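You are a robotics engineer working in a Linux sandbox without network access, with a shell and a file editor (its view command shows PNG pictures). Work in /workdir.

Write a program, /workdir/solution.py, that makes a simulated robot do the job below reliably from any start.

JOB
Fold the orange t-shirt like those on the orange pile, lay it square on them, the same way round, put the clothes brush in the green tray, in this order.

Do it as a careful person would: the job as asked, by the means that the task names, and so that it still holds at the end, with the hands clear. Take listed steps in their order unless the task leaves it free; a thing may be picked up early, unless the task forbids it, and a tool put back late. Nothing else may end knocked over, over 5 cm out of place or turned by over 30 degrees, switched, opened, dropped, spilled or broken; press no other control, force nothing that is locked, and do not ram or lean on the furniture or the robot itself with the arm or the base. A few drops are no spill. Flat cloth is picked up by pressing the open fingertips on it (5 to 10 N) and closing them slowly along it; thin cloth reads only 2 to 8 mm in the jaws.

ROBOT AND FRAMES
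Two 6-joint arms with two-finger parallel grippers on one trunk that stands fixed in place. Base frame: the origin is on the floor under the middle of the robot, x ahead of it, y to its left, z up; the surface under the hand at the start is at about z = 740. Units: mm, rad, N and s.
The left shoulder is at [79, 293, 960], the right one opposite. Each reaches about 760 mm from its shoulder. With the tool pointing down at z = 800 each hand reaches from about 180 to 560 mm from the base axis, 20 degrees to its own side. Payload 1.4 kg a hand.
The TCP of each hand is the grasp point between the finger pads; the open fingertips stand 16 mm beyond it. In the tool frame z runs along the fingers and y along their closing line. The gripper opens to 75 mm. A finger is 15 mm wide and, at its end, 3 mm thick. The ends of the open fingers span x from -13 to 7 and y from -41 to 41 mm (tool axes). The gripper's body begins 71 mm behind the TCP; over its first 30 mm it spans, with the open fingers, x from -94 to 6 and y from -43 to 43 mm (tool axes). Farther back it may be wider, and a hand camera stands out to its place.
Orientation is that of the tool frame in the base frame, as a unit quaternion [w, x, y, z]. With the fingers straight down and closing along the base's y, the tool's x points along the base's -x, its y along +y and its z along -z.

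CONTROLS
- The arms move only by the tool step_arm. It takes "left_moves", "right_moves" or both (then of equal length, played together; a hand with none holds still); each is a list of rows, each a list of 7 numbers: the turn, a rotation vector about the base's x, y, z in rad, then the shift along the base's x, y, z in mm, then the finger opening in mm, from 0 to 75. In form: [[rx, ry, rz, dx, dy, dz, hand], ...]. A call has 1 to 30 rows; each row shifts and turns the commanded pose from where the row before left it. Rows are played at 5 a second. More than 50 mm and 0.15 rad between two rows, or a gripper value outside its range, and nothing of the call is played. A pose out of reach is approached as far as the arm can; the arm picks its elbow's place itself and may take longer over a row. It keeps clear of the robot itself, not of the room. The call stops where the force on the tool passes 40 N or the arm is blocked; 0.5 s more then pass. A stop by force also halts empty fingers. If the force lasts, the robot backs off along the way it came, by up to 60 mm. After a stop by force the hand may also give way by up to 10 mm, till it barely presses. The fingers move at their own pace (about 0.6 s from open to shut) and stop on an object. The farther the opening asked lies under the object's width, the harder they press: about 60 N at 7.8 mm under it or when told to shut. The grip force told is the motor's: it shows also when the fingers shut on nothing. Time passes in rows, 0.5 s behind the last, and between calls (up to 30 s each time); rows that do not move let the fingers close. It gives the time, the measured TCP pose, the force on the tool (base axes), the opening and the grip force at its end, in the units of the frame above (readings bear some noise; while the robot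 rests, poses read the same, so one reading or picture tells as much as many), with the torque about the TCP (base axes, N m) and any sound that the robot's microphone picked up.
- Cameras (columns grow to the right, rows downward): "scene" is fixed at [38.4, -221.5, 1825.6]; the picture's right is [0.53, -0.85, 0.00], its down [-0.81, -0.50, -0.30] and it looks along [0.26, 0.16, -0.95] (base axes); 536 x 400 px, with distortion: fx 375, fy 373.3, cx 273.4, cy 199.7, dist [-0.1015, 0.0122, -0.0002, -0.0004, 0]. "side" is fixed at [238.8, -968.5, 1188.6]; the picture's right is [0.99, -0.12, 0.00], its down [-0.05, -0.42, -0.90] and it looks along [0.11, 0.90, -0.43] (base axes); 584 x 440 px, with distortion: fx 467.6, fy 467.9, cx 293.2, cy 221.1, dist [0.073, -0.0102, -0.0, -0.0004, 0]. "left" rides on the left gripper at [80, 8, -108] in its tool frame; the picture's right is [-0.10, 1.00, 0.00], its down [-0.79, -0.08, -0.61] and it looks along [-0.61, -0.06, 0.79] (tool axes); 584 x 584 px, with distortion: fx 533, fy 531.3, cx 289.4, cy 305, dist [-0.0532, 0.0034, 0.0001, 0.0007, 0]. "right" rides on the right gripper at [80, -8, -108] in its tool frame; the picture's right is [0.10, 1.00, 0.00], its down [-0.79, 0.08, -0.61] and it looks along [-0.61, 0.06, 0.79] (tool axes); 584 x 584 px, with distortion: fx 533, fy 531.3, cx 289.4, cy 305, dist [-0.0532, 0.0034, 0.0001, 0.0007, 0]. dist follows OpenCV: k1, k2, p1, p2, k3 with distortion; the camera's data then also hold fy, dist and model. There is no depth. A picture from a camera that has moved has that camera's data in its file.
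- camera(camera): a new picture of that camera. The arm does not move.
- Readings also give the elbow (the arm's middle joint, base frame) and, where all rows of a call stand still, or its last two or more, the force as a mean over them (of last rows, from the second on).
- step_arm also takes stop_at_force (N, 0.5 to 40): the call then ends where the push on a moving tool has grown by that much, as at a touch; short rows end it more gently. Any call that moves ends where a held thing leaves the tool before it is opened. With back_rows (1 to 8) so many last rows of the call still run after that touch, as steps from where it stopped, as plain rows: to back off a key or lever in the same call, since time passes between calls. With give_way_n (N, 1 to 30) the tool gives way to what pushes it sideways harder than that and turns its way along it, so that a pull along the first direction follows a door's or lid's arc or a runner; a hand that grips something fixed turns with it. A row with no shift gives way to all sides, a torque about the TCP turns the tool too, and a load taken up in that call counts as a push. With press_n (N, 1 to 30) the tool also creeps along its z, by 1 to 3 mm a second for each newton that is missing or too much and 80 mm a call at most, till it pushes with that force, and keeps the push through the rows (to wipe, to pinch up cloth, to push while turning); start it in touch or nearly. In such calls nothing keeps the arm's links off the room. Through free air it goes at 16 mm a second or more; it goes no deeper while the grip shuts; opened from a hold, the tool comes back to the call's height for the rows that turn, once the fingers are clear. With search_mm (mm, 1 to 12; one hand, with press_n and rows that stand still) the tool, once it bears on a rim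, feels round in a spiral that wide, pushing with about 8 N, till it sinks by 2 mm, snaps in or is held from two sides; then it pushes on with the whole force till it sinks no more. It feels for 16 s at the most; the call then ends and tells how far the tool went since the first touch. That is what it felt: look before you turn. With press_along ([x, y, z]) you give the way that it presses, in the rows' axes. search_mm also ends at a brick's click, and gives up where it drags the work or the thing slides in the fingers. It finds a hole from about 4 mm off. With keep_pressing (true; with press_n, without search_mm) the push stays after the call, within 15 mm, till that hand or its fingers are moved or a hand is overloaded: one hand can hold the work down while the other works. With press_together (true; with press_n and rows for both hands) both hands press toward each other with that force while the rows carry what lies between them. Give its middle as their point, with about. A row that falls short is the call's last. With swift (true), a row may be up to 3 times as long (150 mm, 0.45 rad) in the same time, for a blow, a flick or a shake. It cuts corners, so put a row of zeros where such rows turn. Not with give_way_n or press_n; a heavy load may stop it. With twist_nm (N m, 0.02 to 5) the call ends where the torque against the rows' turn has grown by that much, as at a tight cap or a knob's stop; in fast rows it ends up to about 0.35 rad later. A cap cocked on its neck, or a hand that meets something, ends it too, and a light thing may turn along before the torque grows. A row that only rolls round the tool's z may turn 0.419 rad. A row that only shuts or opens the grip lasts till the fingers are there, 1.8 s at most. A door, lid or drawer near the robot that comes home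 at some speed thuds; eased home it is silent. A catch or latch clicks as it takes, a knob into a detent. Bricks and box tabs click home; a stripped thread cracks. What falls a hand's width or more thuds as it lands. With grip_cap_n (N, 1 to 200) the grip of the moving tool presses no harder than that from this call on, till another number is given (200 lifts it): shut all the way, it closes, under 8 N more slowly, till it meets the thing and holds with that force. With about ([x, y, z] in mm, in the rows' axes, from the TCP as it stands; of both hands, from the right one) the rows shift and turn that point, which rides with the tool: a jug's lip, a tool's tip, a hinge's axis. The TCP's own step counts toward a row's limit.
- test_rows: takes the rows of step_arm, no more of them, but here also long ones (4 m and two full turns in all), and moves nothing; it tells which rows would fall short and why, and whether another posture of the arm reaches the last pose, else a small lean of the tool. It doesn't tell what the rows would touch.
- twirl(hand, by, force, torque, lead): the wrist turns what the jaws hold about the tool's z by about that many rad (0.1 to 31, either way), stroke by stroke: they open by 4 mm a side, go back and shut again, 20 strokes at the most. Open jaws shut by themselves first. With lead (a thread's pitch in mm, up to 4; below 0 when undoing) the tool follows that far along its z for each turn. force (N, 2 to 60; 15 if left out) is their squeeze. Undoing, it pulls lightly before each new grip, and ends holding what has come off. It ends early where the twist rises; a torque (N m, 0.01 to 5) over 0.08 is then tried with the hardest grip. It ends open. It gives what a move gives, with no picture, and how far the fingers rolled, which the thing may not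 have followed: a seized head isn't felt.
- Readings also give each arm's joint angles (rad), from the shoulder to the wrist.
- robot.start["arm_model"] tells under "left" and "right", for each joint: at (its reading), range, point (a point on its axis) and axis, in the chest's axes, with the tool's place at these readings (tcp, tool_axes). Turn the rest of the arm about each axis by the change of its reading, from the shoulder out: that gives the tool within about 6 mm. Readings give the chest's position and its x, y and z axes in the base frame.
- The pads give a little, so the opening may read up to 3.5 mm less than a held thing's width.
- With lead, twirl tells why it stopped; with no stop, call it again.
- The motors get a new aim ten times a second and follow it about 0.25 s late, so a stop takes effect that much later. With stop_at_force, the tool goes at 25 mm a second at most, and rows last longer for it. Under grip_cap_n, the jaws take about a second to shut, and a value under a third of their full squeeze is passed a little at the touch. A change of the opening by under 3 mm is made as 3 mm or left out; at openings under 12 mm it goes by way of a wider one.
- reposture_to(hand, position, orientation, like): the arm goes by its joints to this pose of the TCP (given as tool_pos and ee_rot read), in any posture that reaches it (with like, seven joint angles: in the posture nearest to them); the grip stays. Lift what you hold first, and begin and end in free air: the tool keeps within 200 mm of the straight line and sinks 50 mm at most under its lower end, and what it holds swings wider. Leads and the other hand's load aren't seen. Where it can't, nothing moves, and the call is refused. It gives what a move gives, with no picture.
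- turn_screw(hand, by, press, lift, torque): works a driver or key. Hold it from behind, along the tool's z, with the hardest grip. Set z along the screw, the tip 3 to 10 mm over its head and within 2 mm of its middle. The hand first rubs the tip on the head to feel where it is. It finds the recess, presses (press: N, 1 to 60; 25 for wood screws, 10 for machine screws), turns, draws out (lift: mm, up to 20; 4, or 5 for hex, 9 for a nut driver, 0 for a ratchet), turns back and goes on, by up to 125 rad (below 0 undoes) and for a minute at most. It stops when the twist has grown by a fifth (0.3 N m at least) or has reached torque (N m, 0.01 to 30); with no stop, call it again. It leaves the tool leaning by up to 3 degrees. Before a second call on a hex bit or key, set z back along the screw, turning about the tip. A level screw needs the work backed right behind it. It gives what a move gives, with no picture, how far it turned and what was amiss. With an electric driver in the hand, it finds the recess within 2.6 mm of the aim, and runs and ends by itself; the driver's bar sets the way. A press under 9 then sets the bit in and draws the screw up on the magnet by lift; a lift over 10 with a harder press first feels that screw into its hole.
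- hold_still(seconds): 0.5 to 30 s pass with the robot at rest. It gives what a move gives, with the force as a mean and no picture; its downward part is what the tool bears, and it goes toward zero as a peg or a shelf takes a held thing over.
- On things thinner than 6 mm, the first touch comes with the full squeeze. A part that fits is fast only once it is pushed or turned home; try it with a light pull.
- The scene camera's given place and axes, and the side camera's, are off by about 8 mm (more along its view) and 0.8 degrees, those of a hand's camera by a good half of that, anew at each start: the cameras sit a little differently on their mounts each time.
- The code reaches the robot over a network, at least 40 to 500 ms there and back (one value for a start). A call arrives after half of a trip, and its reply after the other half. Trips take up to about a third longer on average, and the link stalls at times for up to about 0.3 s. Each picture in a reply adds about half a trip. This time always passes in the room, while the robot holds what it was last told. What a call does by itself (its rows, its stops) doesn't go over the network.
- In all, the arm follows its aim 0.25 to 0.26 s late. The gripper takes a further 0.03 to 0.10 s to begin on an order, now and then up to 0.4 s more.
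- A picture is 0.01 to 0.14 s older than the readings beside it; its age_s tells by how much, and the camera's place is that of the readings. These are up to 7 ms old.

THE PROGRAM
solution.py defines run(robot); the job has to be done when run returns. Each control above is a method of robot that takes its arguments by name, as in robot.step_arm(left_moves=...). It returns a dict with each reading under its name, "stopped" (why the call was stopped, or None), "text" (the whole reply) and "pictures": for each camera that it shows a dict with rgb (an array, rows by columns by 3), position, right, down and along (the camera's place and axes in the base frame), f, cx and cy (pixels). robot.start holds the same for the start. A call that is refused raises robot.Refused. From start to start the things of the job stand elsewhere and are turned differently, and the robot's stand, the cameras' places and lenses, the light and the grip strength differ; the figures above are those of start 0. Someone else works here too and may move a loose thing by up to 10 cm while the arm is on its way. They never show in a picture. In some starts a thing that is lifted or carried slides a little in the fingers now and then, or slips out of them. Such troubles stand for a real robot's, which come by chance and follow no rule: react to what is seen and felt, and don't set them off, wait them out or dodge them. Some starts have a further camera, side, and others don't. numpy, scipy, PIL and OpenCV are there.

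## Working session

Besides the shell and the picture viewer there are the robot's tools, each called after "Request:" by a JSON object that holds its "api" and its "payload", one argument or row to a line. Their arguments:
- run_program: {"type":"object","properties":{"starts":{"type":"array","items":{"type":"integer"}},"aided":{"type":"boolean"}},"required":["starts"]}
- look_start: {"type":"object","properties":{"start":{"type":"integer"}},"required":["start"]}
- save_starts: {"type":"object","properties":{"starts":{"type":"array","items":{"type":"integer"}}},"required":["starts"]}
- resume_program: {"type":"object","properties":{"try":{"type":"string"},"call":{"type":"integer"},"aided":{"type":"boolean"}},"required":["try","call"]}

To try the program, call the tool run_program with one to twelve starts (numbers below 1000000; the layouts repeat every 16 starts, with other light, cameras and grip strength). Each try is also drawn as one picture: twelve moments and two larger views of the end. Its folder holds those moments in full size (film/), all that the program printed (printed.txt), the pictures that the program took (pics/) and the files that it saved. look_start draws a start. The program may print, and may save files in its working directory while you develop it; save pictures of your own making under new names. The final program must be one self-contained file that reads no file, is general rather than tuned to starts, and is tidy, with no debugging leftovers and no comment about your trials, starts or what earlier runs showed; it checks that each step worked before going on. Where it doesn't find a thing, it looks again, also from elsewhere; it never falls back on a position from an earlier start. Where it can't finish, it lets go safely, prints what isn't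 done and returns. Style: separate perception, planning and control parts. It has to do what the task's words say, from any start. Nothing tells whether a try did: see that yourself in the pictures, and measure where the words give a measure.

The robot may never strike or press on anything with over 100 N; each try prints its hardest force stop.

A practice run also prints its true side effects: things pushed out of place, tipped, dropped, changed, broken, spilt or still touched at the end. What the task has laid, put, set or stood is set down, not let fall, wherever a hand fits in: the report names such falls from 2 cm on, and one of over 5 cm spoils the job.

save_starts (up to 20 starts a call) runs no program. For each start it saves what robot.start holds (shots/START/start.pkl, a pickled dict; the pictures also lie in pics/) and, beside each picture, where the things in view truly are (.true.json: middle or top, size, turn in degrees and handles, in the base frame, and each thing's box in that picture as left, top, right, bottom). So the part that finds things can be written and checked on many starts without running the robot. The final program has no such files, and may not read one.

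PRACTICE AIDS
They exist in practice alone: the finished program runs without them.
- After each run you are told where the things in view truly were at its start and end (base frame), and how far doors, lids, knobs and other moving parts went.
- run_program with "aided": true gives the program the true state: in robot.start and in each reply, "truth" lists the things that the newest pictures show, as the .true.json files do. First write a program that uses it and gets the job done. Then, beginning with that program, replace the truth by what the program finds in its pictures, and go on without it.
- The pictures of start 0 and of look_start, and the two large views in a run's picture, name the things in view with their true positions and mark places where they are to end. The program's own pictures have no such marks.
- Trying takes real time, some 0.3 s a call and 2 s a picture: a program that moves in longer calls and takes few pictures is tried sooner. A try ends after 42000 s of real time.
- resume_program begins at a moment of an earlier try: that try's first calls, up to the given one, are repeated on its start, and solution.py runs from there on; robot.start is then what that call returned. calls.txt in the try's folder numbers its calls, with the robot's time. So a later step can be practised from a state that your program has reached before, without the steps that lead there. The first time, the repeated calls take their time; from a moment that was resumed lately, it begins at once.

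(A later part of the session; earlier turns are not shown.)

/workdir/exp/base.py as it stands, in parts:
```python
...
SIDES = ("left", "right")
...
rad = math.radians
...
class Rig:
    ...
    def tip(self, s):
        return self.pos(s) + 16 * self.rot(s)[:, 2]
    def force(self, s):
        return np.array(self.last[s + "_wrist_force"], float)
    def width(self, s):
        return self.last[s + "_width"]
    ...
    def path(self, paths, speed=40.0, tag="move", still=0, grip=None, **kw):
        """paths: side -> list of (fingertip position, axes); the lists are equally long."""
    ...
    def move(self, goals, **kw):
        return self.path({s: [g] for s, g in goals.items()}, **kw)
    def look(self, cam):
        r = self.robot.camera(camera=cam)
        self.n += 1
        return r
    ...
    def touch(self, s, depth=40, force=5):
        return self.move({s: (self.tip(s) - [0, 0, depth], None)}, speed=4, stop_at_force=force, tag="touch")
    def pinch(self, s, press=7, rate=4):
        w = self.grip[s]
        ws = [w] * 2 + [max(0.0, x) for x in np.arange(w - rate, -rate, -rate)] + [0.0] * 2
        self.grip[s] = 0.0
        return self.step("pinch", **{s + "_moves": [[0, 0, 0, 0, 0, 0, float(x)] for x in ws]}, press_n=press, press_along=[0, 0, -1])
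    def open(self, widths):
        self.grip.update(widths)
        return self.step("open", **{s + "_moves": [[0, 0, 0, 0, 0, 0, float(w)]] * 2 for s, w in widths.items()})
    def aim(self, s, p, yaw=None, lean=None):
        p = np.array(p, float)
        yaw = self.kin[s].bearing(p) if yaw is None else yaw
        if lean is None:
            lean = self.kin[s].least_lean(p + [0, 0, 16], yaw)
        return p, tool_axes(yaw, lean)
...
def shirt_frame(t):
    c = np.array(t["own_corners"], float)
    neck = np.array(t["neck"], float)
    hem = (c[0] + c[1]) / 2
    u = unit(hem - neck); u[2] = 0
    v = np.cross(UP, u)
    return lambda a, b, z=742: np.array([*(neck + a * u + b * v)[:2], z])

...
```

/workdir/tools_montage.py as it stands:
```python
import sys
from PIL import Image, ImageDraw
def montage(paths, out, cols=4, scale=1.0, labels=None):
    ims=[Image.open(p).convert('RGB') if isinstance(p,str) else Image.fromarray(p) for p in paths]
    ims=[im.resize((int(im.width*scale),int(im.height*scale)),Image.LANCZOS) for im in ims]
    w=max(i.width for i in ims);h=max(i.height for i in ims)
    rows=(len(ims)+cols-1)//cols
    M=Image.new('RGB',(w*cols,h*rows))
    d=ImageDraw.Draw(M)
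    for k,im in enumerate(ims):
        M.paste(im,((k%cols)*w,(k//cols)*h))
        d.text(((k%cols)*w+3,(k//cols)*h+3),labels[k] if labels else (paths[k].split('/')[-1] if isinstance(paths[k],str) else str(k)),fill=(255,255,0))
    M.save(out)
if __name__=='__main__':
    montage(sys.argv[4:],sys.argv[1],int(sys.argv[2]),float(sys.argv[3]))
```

Request:
{"api": "run_program", "payload": {
  "starts": [0,8],
  "aided": true
}}

```text
start 0: the program ran to its end; ended at 30 s after 16 calls; force stops 0; side effects: none; picture: runs/004_start0/film.png
truly, at the start (base frame, mm): orange shop t-shirt middle [462.0, 35.0, 742.0], its own corners (two of the hem, then the upper outer ends) [[672.0, -109.0, 742.0], [662.0, 192.0, 743.0], [353.0, 261.0, 743.0], [369.0, -199.0, 743.0]], the middle of its top edge [282.0, 29.0, 742.0], 100% lying open; clothes brush middle [363.0, 385.0, 755.0], turned -51.0 degrees; green tray top [405.0, -495.0, 744.0], turned -90.0 degrees; folded orange t-shirt middle [377.0, -326.0, 770.0], turned -76.0 degrees; folded orange t-shirt middle [384.0, -327.0, 750.0], turned -78.0 degrees
truly, at the end (base frame, mm): orange shop t-shirt middle [576.0, 40.0, 750.0], its own corners (two of the hem, then the upper outer ends) [[664.0, -108.0, 742.0], [654.0, 192.0, 742.0], [530.0, 150.0, 756.0], [543.0, -50.0, 766.0]], the middle of its top edge [628.0, 39.0, 751.0], 43% lying open; clothes brush middle [363.0, 385.0, 755.0], turned -51.0 degrees; green tray top [405.0, -495.0, 744.0], turned -90.0 degrees; folded orange t-shirt middle [377.0, -326.0, 770.0], turned -76.0 degrees; folded orange t-shirt middle [384.0, -327.0, 750.0], turned -78.0 degrees; green tray middle [405.0, -495.0, 750.0], turned -90.0 degrees
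[1] approach t=2.1 | l tip=[306.5 118.8 757.2] err=[-1 -1  1] 0d F=[-1  0  2] w=29.5 | r tip=[312.6 -58.7 758. ] err=[0 1 2] 1d F=[-1  0  2] w=30.2
[2] touch t=4.1 STOP=stopped in row 6 (left hand): the force on the tool changed by as much as was asked; the c | l tip=[305.9 118.7 742.7] err=[-1  0 26] 0d F=[ 1 -2  1] w=29.5
[3] pinch t=8.7 | l tip=[306.1 118.2 741.9] F=[-2  1  9] w=2.0
[4] touch t=10.9 STOP=stopped in row 7 (right hand): the force on the tool changed by as much as was asked; the  | r tip=[312.4 -58.5 741.8] err=[ 0  0 24] 0d F=[0 1 2] w=30.2
[5] pinch t=14.3 | r tip=[312.6 -60.1 741.1] F=[ 2  1 10] w=2.0
[7] move t=18.0 | l tip=[467.9 124.6 882.2] err=[-1 -1  0] 0d F=[-5  2 -1] w=1.8 | r tip=[474.1 -52.5 877.9] err=[-1  2 -4] 0d F=[-7 -4  0] w=2.0
[9] move t=21.7 | l tip=[632.7 130.1 754.2] err=[2 0 2] 0d F=[ 0 -1  3] w=1.8 | r tip=[637.2 -48.6 754.8] err=[1 1 3] 0d F=[-6 -2  4] w=2.0
[11] open t=23.6 | l tip=[632.6 130.5 753.7] F=[-2  0  3] w=29.8 | r tip=[637.7 -49.  753.7] F=[-6 -3  1] w=30.0
[12] move t=25.0 | l tip=[602.6 131.9 849.4] err=[ 0  1 -4] 0d F=[ 7 -3 -2] w=29.8 | r tip=[607.  -49.6 849.4] err=[-1 -1 -4] 1d F=[ 1  0 -1] w=30.0
[14] park t=28.8 | l tip=[260.6 330.  981.6] err=[1 0 2] 1d F=[ 0 -1  0] w=29.8 | r tip=[ 260.8 -331.3  982.1] err=[ 1 -1  2] 1d F=[ 2  0 -1] w=30.0
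   truth {'centre': [576.0, 40.0, 750.0], 'corners': [[654.0, 192.0, 742.0], [505.0, 183.0, 751.0], [514.0, -111.0, 744.0], [664.0, -108.0, 742.0]], 'top_z': 785.0, 'own_corners': [[664.0, -108.0, 742.0], [654.0, 192.0, 742.0], [530.0, 150.0, 756.0], [543.0, -50.0, 766.0]], 'lies_open': 0.43, 'neck': [628.0, 39.0, 751.0]}

start 8: the program ran to its end; ended at 29 s after 18 calls; force stops 0; side effects: none; picture: runs/004_start8/film.png
truly, at the start (base frame, mm): orange shop t-shirt middle [412.0, 35.0, 742.0], its own corners (two of the hem, then the upper outer ends) [[622.0, -109.0, 742.0], [612.0, 192.0, 743.0], [303.0, 261.0, 743.0], [319.0, -199.0, 743.0]], the middle of its top edge [232.0, 29.0, 742.0], 100% lying open; clothes brush middle [251.0, 339.0, 755.0], turned 148.0 degrees; green tray top [355.0, -495.0, 744.0], turned -90.0 degrees; folded orange t-shirt middle [333.0, -319.0, 770.0], turned -93.0 degrees; folded orange t-shirt middle [338.0, -326.0, 750.0], turned -96.0 degrees; green tray middle [355.0, -495.0, 750.0], turned -90.0 degrees
truly, at the end (base frame, mm): orange shop t-shirt middle [419.0, 39.0, 742.0], its own corners (two of the hem, then the upper outer ends) [[629.0, -103.0, 742.0], [617.0, 191.0, 742.0], [310.0, 263.0, 742.0], [326.0, -195.0, 743.0]], the middle of its top edge [238.0, 32.0, 742.0], 100% lying open; clothes brush middle [251.0, 339.0, 755.0], turned 148.0 degrees; green tray top [355.0, -495.0, 744.0], turned -90.0 degrees; folded orange t-shirt middle [333.0, -319.0, 770.0], turned -93.0 degrees; folded orange t-shirt middle [338.0, -326.0, 750.0], turned -96.0 degrees; green tray middle [355.0, -495.0, 750.0], turned -90.0 degrees
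[1] approach t=2.9 | l tip=[592.2 130.9 757.8] err=[1 0 2] 1d F=[-1  0  2] w=19.7 | r tip=[257.9 120.6 756.4] err=[-1  1  0] 1d F=[1 1 1] w=20.4
[2] touch t=4.8 STOP=stopped in row 5 (left hand): the force on the tool changed by as much as was asked; the c | l tip=[592.1 130.8 749.2] err=[ 0  0 31] 0d F=[-2  0  3] w=19.7
[3] pinch t=8.4 | l tip=[597.1 128.5 747.3] F=[ 1 -1  9] w=0.0
[4] touch t=9.7 | r tip=[257.3 120.1 754.7] err=[ 0 -1 38] 0d F=[0 2 1] w=20.4
[5] pinch t=10.7 | r tip=[257.3 120.  754.5] F=[1 1 2] w=20.4
   !! reach left move 0
[8] move t=15.0 | l tip=[593. -27. 895.] err=[-3  2 -7] 1d F=[-6  3 -1] w=0.0 | r tip=[263.4 -38.4 900.9] err=[-1  2 -1] 0d F=[3 4 0] w=0.0
[11] move t=20.3 | l tip=[588.9 129.6 748.4] err=[-2 -1  1] 1d F=[-8  2  3] w=0.0 | r tip=[259.1 117.8 754. ] err=[ 0 -2  6] 1d F=[ 0 -2  1] w=0.0
[12] open t=22.2 | l tip=[589.8 129.  749.1] F=[-2  1  2] w=29.9 | r tip=[258.7 117.8 752.9] F=[-2 -2  0] w=29.9
[13] move t=23.7 | l tip=[586.6 129.7 841.5] err=[-3  1 -8] 1d F=[ 0  0 -3] w=29.9 | r tip=[260.3 116.8 849.6] err=[ 2 -1 -3] 0d F=[ 0  0 -2] w=29.9
[16] park t=28.2 | l tip=[260.5 330.6 981.5] err=[0 1 1] 1d F=[ 1 -1  0] w=29.9 | r tip=[ 259.  -330.3  979.1] err=[-1  0 -1] 0d F=[ 0 -1  1] w=29.9
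   truth {'centre': [419.0, 39.0, 742.0], 'corners': [[617.0, 191.0, 742.0], [310.0, 263.0, 742.0], [326.0, -195.0, 743.0], [629.0, -103.0, 742.0]], 'top_z': 750.0, 'own_corners': [[629.0, -103.0, 742.0], [617.0, 191.0, 742.0], [310.0, 263.0, 742.0], [326.0, -195.0, 743.0]], 'lies_open': 1.0, 'neck': [238.0, 32.0, 742.0]}
```

```bash
cd /workdir; ls runs/004_start0/pics runs/004_start8/pics | grep png | tr '\n' ' '; python3 tools_montage.py tmp/a.png 4 0.7 $(ls runs/004_start0/pics/*.png | grep -v 000_) $(ls runs/004_start8/pics/*.png | grep -v 000_ | head -2)
```

```text
000_left.png 000_right.png 000_scene.png 000_side.png 008_left.png 010_side.png 013_side.png 016_left.png 019_scene.png 020_side.png 000_left.png 000_right.png 000_scene.png 000_side.png 007_left.png 008_right.png 011_side.png 012_scene.png 017_left.png 018_right.png 021_scene.png 022_side.png 
```

View /workdir/tmp/a.png

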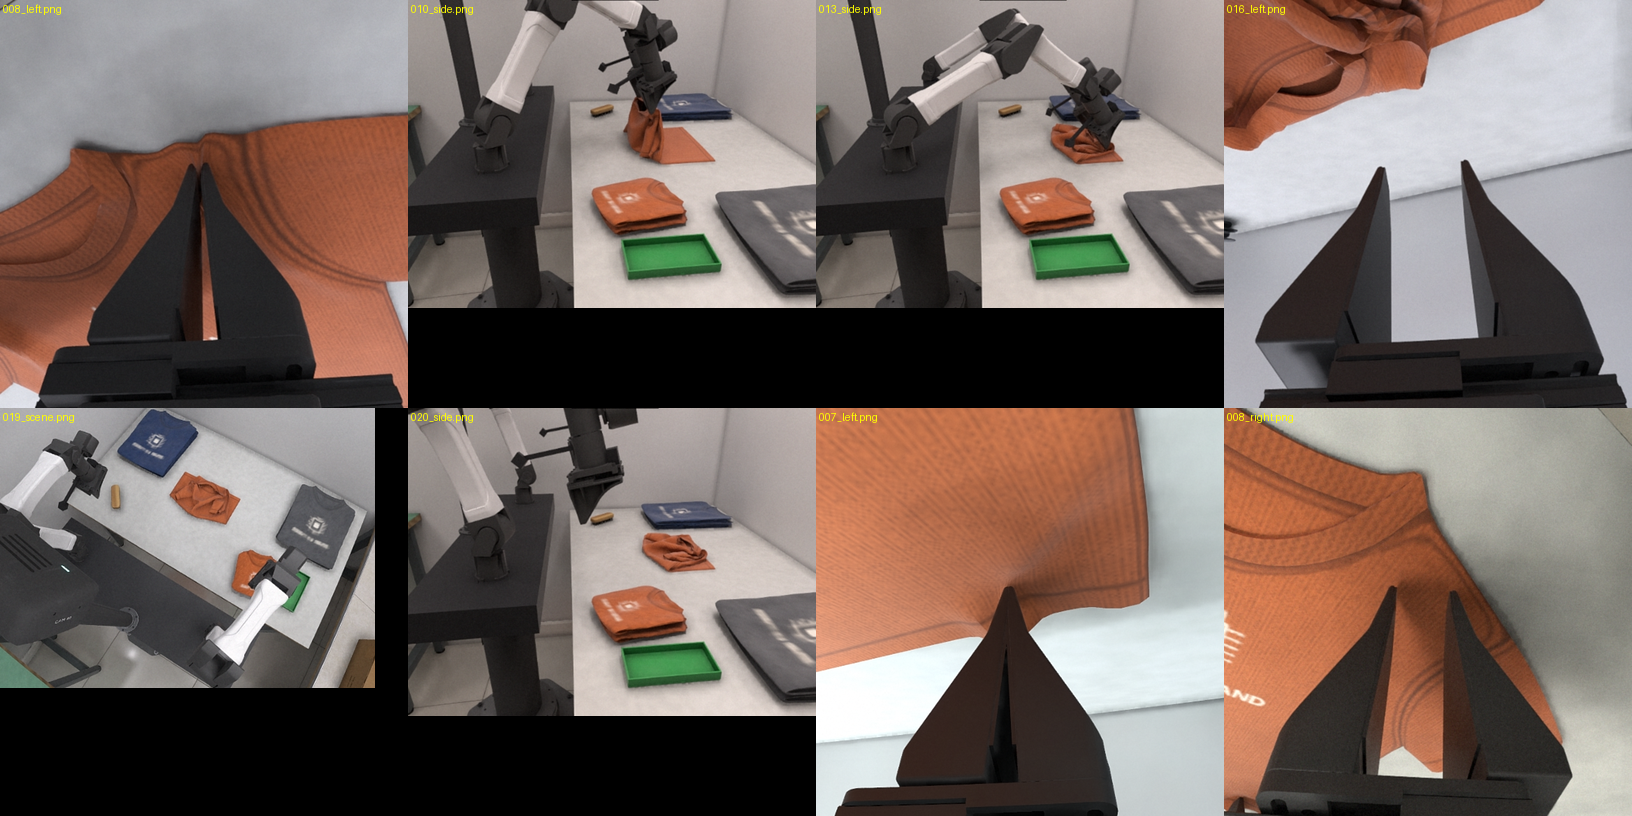

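```bash
cd /workdir; python3 -c "
from PIL import Image
from tools_montage import montage
import numpy as np
R='runs/004_start0/pics/'
a=Image.open(R+'019_scene.png').crop((220,70,360,190)).resize((700,600),Image.BICUBIC)
b=Image.open(R+'016_left.png').crop((0,0,350,300)).resize((700,600),Image.BICUBIC)
c=Image.open(R+'010_side.png').crop((280,110,460,264)).resize((700,600),Image.BICUBIC)
d=Image.open(R+'020_side.png').crop((310,150,450,270)).resize((700,600),Image.BICUBIC)
montage([np.array(x.convert('RGB')) for x in (a,b,c,d)],'tmp/a.png',2)
"; cat runs/004_start8/calls.txt | head -5
```

```text
1 2.9 s step_arm
2 4.8 s step_arm
3 8.4 s step_arm
4 9.7 s step_arm
5 10.7 s step_arm
```

View /workdir/tmp/a.png

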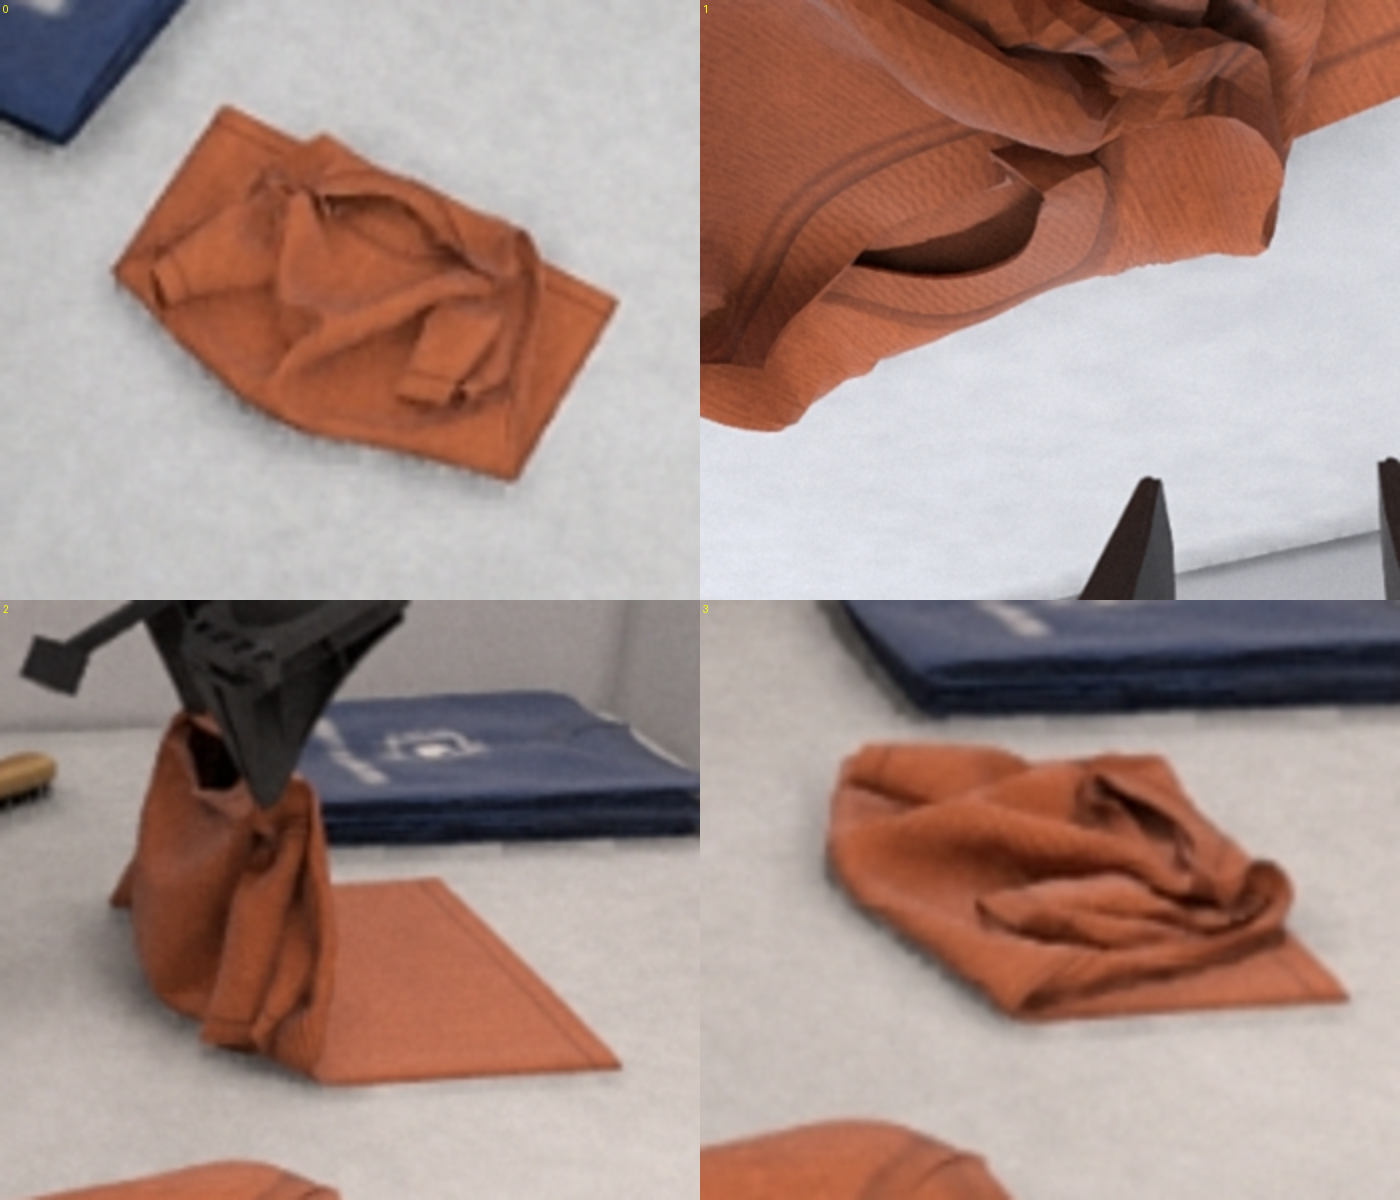

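Request:
{"api": "save_starts", "payload": {
  "starts": [24,40,56,72,88,104,120,136,152,168,184,16,32,48,64,80,96,112,128,144]
}}

```text
shots/24: start.pkl, pics/000_scene.true.json, pics/000_right.true.json, pics/000_left.true.json, pics/000_side.true.json
shots/40: start.pkl, pics/000_scene.true.json, pics/000_right.true.json, pics/000_left.true.json, pics/000_side.true.json
shots/56: start.pkl, pics/000_scene.true.json, pics/000_right.true.json, pics/000_left.true.json, pics/000_side.true.json
shots/72: start.pkl, pics/000_scene.true.json, pics/000_right.true.json, pics/000_left.true.json, pics/000_side.true.json
shots/88: start.pkl, pics/000_scene.true.json, pics/000_right.true.json, pics/000_left.true.json, pics/000_side.true.json
shots/104: start.pkl, pics/000_scene.true.json, pics/000_right.true.json, pics/000_left.true.json, pics/000_side.true.json
shots/120: start.pkl, pics/000_scene.true.json, pics/000_right.true.json, pics/000_left.true.json, pics/000_side.true.json
shots/136: start.pkl, pics/000_scene.true.json, pics/000_right.true.json, pics/000_left.true.json, pics/000_side.true.json
shots/152: start.pkl, pics/000_scene.true.json, pics/000_right.true.json, pics/000_left.true.json, pics/000_side.true.json
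shots/168: start.pkl, pics/000_scene.true.json, pics/000_right.true.json, pics/000_left.true.json, pics/000_side.true.json
shots/184: start.pkl, pics/000_scene.true.json, pics/000_right.true.json, pics/000_left.true.json, pics/000_side.true.json
shots/16: start.pkl, pics/000_scene.true.json, pics/000_right.true.json, pics/000_left.true.json, pics/000_side.true.json
shots/32: start.pkl, pics/000_scene.true.json, pics/000_right.true.json, pics/000_left.true.json, pics/000_side.true.json
shots/48: start.pkl, pics/000_scene.true.json, pics/000_right.true.json, pics/000_left.true.json, pics/000_side.true.json
shots/64: start.pkl, pics/000_scene.true.json, pics/000_right.true.json, pics/000_left.true.json, pics/000_side.true.json
shots/80: start.pkl, pics/000_scene.true.json, pics/000_right.true.json, pics/000_left.true.json, pics/000_side.true.json
shots/96: start.pkl, pics/000_scene.true.json, pics/000_right.true.json, pics/000_left.true.json, pics/000_side.true.json
shots/112: start.pkl, pics/000_scene.true.json, pics/000_right.true.json, pics/000_left.true.json, pics/000_side.true.json
shots/128: start.pkl, pics/000_scene.true.json, pics/000_right.true.json, pics/000_left.true.json, pics/000_side.true.json
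shots/144: start.pkl, pics/000_scene.true.json, pics/000_right.true.json, pics/000_left.true.json, pics/000_side.true.json
```

```bash
cd /workdir
python3 - <<'E'
import pickle,glob
for d in sorted(glob.glob('shots/*'),key=lambda s:int(s[6:])):
    s=pickle.load(open(d+'/start.pkl','rb'));p=s['pictures']
    n=int(d[6:])
    if n>15: print(n,list(p),p['scene']['position'],p['scene']['f'],s['left_tool_pos'])
E
```

```text
16 ['scene', 'right', 'left', 'side'] [ 435.4  194.8 1836.9] 335.3 [362.1, 158.0, 952.6]
24 ['scene', 'right', 'left', 'side'] [ 502.3  -41.9 1813.9] 375.2 [264.5, 73.3, 976.2]
32 ['scene', 'right', 'left', 'side'] [ 607.5  143.  2177.1] 491.2 [361.8, 161.0, 952.7]
40 ['scene', 'right', 'left', 'side'] [  96.3 -317.  1815.6] 361.8 [324.4, 84.8, 952.5]
48 ['scene', 'right', 'left', 'side'] [ 403.6   27.5 1869.6] 372.8 [257.7, 91.0, 1008.3]
56 ['scene', 'right', 'left', 'side'] [  89.2 -285.8 1822.7] 371.5 [315.7, 109.6, 952.9]
64 ['scene', 'right', 'left', 'side'] [ 385.9 -140.5 1898.4] 346.7 [332.5, 517.6, 951.9]
72 ['scene', 'right', 'left', 'side'] [ 139.5 -247.5 1836.9] 345.3 [265.3, 64.3, 973.5]
80 ['scene', 'right', 'left', 'side'] [  59.2 -221.2 1831.3] 374.8 [354.6, 176.3, 952.6]
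88 ['scene', 'right', 'left', 'side'] [ 237.5 -242.3 1841.1] 304.5 [359.0, 167.9, 952.2]
96 ['scene', 'right', 'left', 'side'] [ 438.7  102.1 2212.1] 472.3 [357.8, 169.3, 952.7]
104 ['scene', 'right', 'left', 'side'] [ -54.3 -311.1 1783.4] 452.1 [316.0, 108.5, 952.9]
112 ['scene', 'right', 'left', 'side'] [ 108.8   76.7 2208. ] 462.2 [302.1, 144.6, 1020.0]
120 ['scene', 'right', 'left', 'side'] [  51.7 -215.3 1830.8] 422.9 [261.3, 78.7, 1011.5]
128 ['scene', 'right', 'left', 'side'] [ 607.2 -176.7 1818.7] 391.0 [311.2, 121.5, 1002.0]
136 ['scene', 'right', 'left', 'side'] [ 125.4 -331.3 1815. ] 344.1 [317.8, 102.5, 952.8]
144 ['scene', 'right', 'left', 'side'] [  97.3 -121.1 2240.6] 483.9 [332.2, 517.3, 952.2]
152 ['scene', 'right', 'left', 'side'] [  68.8 -360.5 1798. ] 374.0 [316.4, 107.3, 990.1]
168 ['scene', 'right', 'left', 'side'] [ 119.6 -195.9 1843.6] 365.4 [310.1, 124.1, 952.8]
184 ['scene', 'right', 'left', 'side'] [  60.7 -313.  1811.1] 383.1 [321.4, 92.0, 952.8]
```

```bash
cd /workdir; cat > mk.py <<'E'
import sys,pickle,glob
ids={}
for d in glob.glob('shots/*'):
    s=pickle.load(open(d+'/start.pkl','rb'))
    ids[tuple(int(round(x*10)) for x in s['pictures']['scene']['position'])]=int(d[6:])
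src=open('exp/base.py').read()+"\nIDS="+repr(ids)+"\ndef start_id(g):\n    r = g.robot.start if 'scene' in g.robot.start.get('pictures',{}) else g.look('scene')\n    return IDS.get(tuple(int(round(x*10)) for x in r['pictures']['scene']['position']))\n"
for f in sys.argv[1:]: src+="\n"+open(f).read()
compile(src,'s','exec')
open('solution.py','w').write(src)
E
cat > exp/e3.py <<'E'
V=[(20,7),(30,7),(45,7),(60,7),(30,4),(30,12),(45,12),(30,20),(45,20),(75,10),(20,15),(60,15)]
def run(robot):
    g = Rig(robot)
    g.log = lambda *a: None
    t = [t for t in robot.start["truth"] if t["name"] == "orange shop t-shirt"][0]
    P = shirt_frame(t)
    w, f = V[start_id(g) // 16]
    p = P(362, 40); q = P(110, -180)
    g.move({"left": g.aim("left", p + [0, 0, 50], rad(-15), rad(28)), "right": g.aim("right", q + [0, 0, 50], rad(20), 0)}, grip={"left": w, "right": w})
    g.move({"left": (p + [0, 0, 16], None), "right": (q + [0, 0, 12], None)})
    out = []
    for s in SIDES:
        g.touch(s); z = g.tip(s)[2]
        g.pinch(s, f)
        out.append((s, round(z, 1), round(g.tip(s)[2], 1), g.width(s), g.force(s)[2]))
    g.move({"left": (g.tip("left") + [-40, 0, 90], None), "right": (g.tip("right") + [0, 25, 70], None)}, speed=20, still=2)
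    g.look("side")
    print(w, f, *[" ".join(map(str, o)) for o in out], g.width("left"), g.width("right"), sep=" | ")
    g.move({"right": (g.tip("right") + [0, -20, -60], None)}, speed=25)
    g.open({"right": 60})
    g.path({"right": [(g.tip("right") + [0, 0, 100], None), g.aim("right", [640, -90, 830], rad(80), rad(25))]}, speed=45)
    g.look("right")
E
python3 mk.py exp/e3.py
```

```text
(no output)
```

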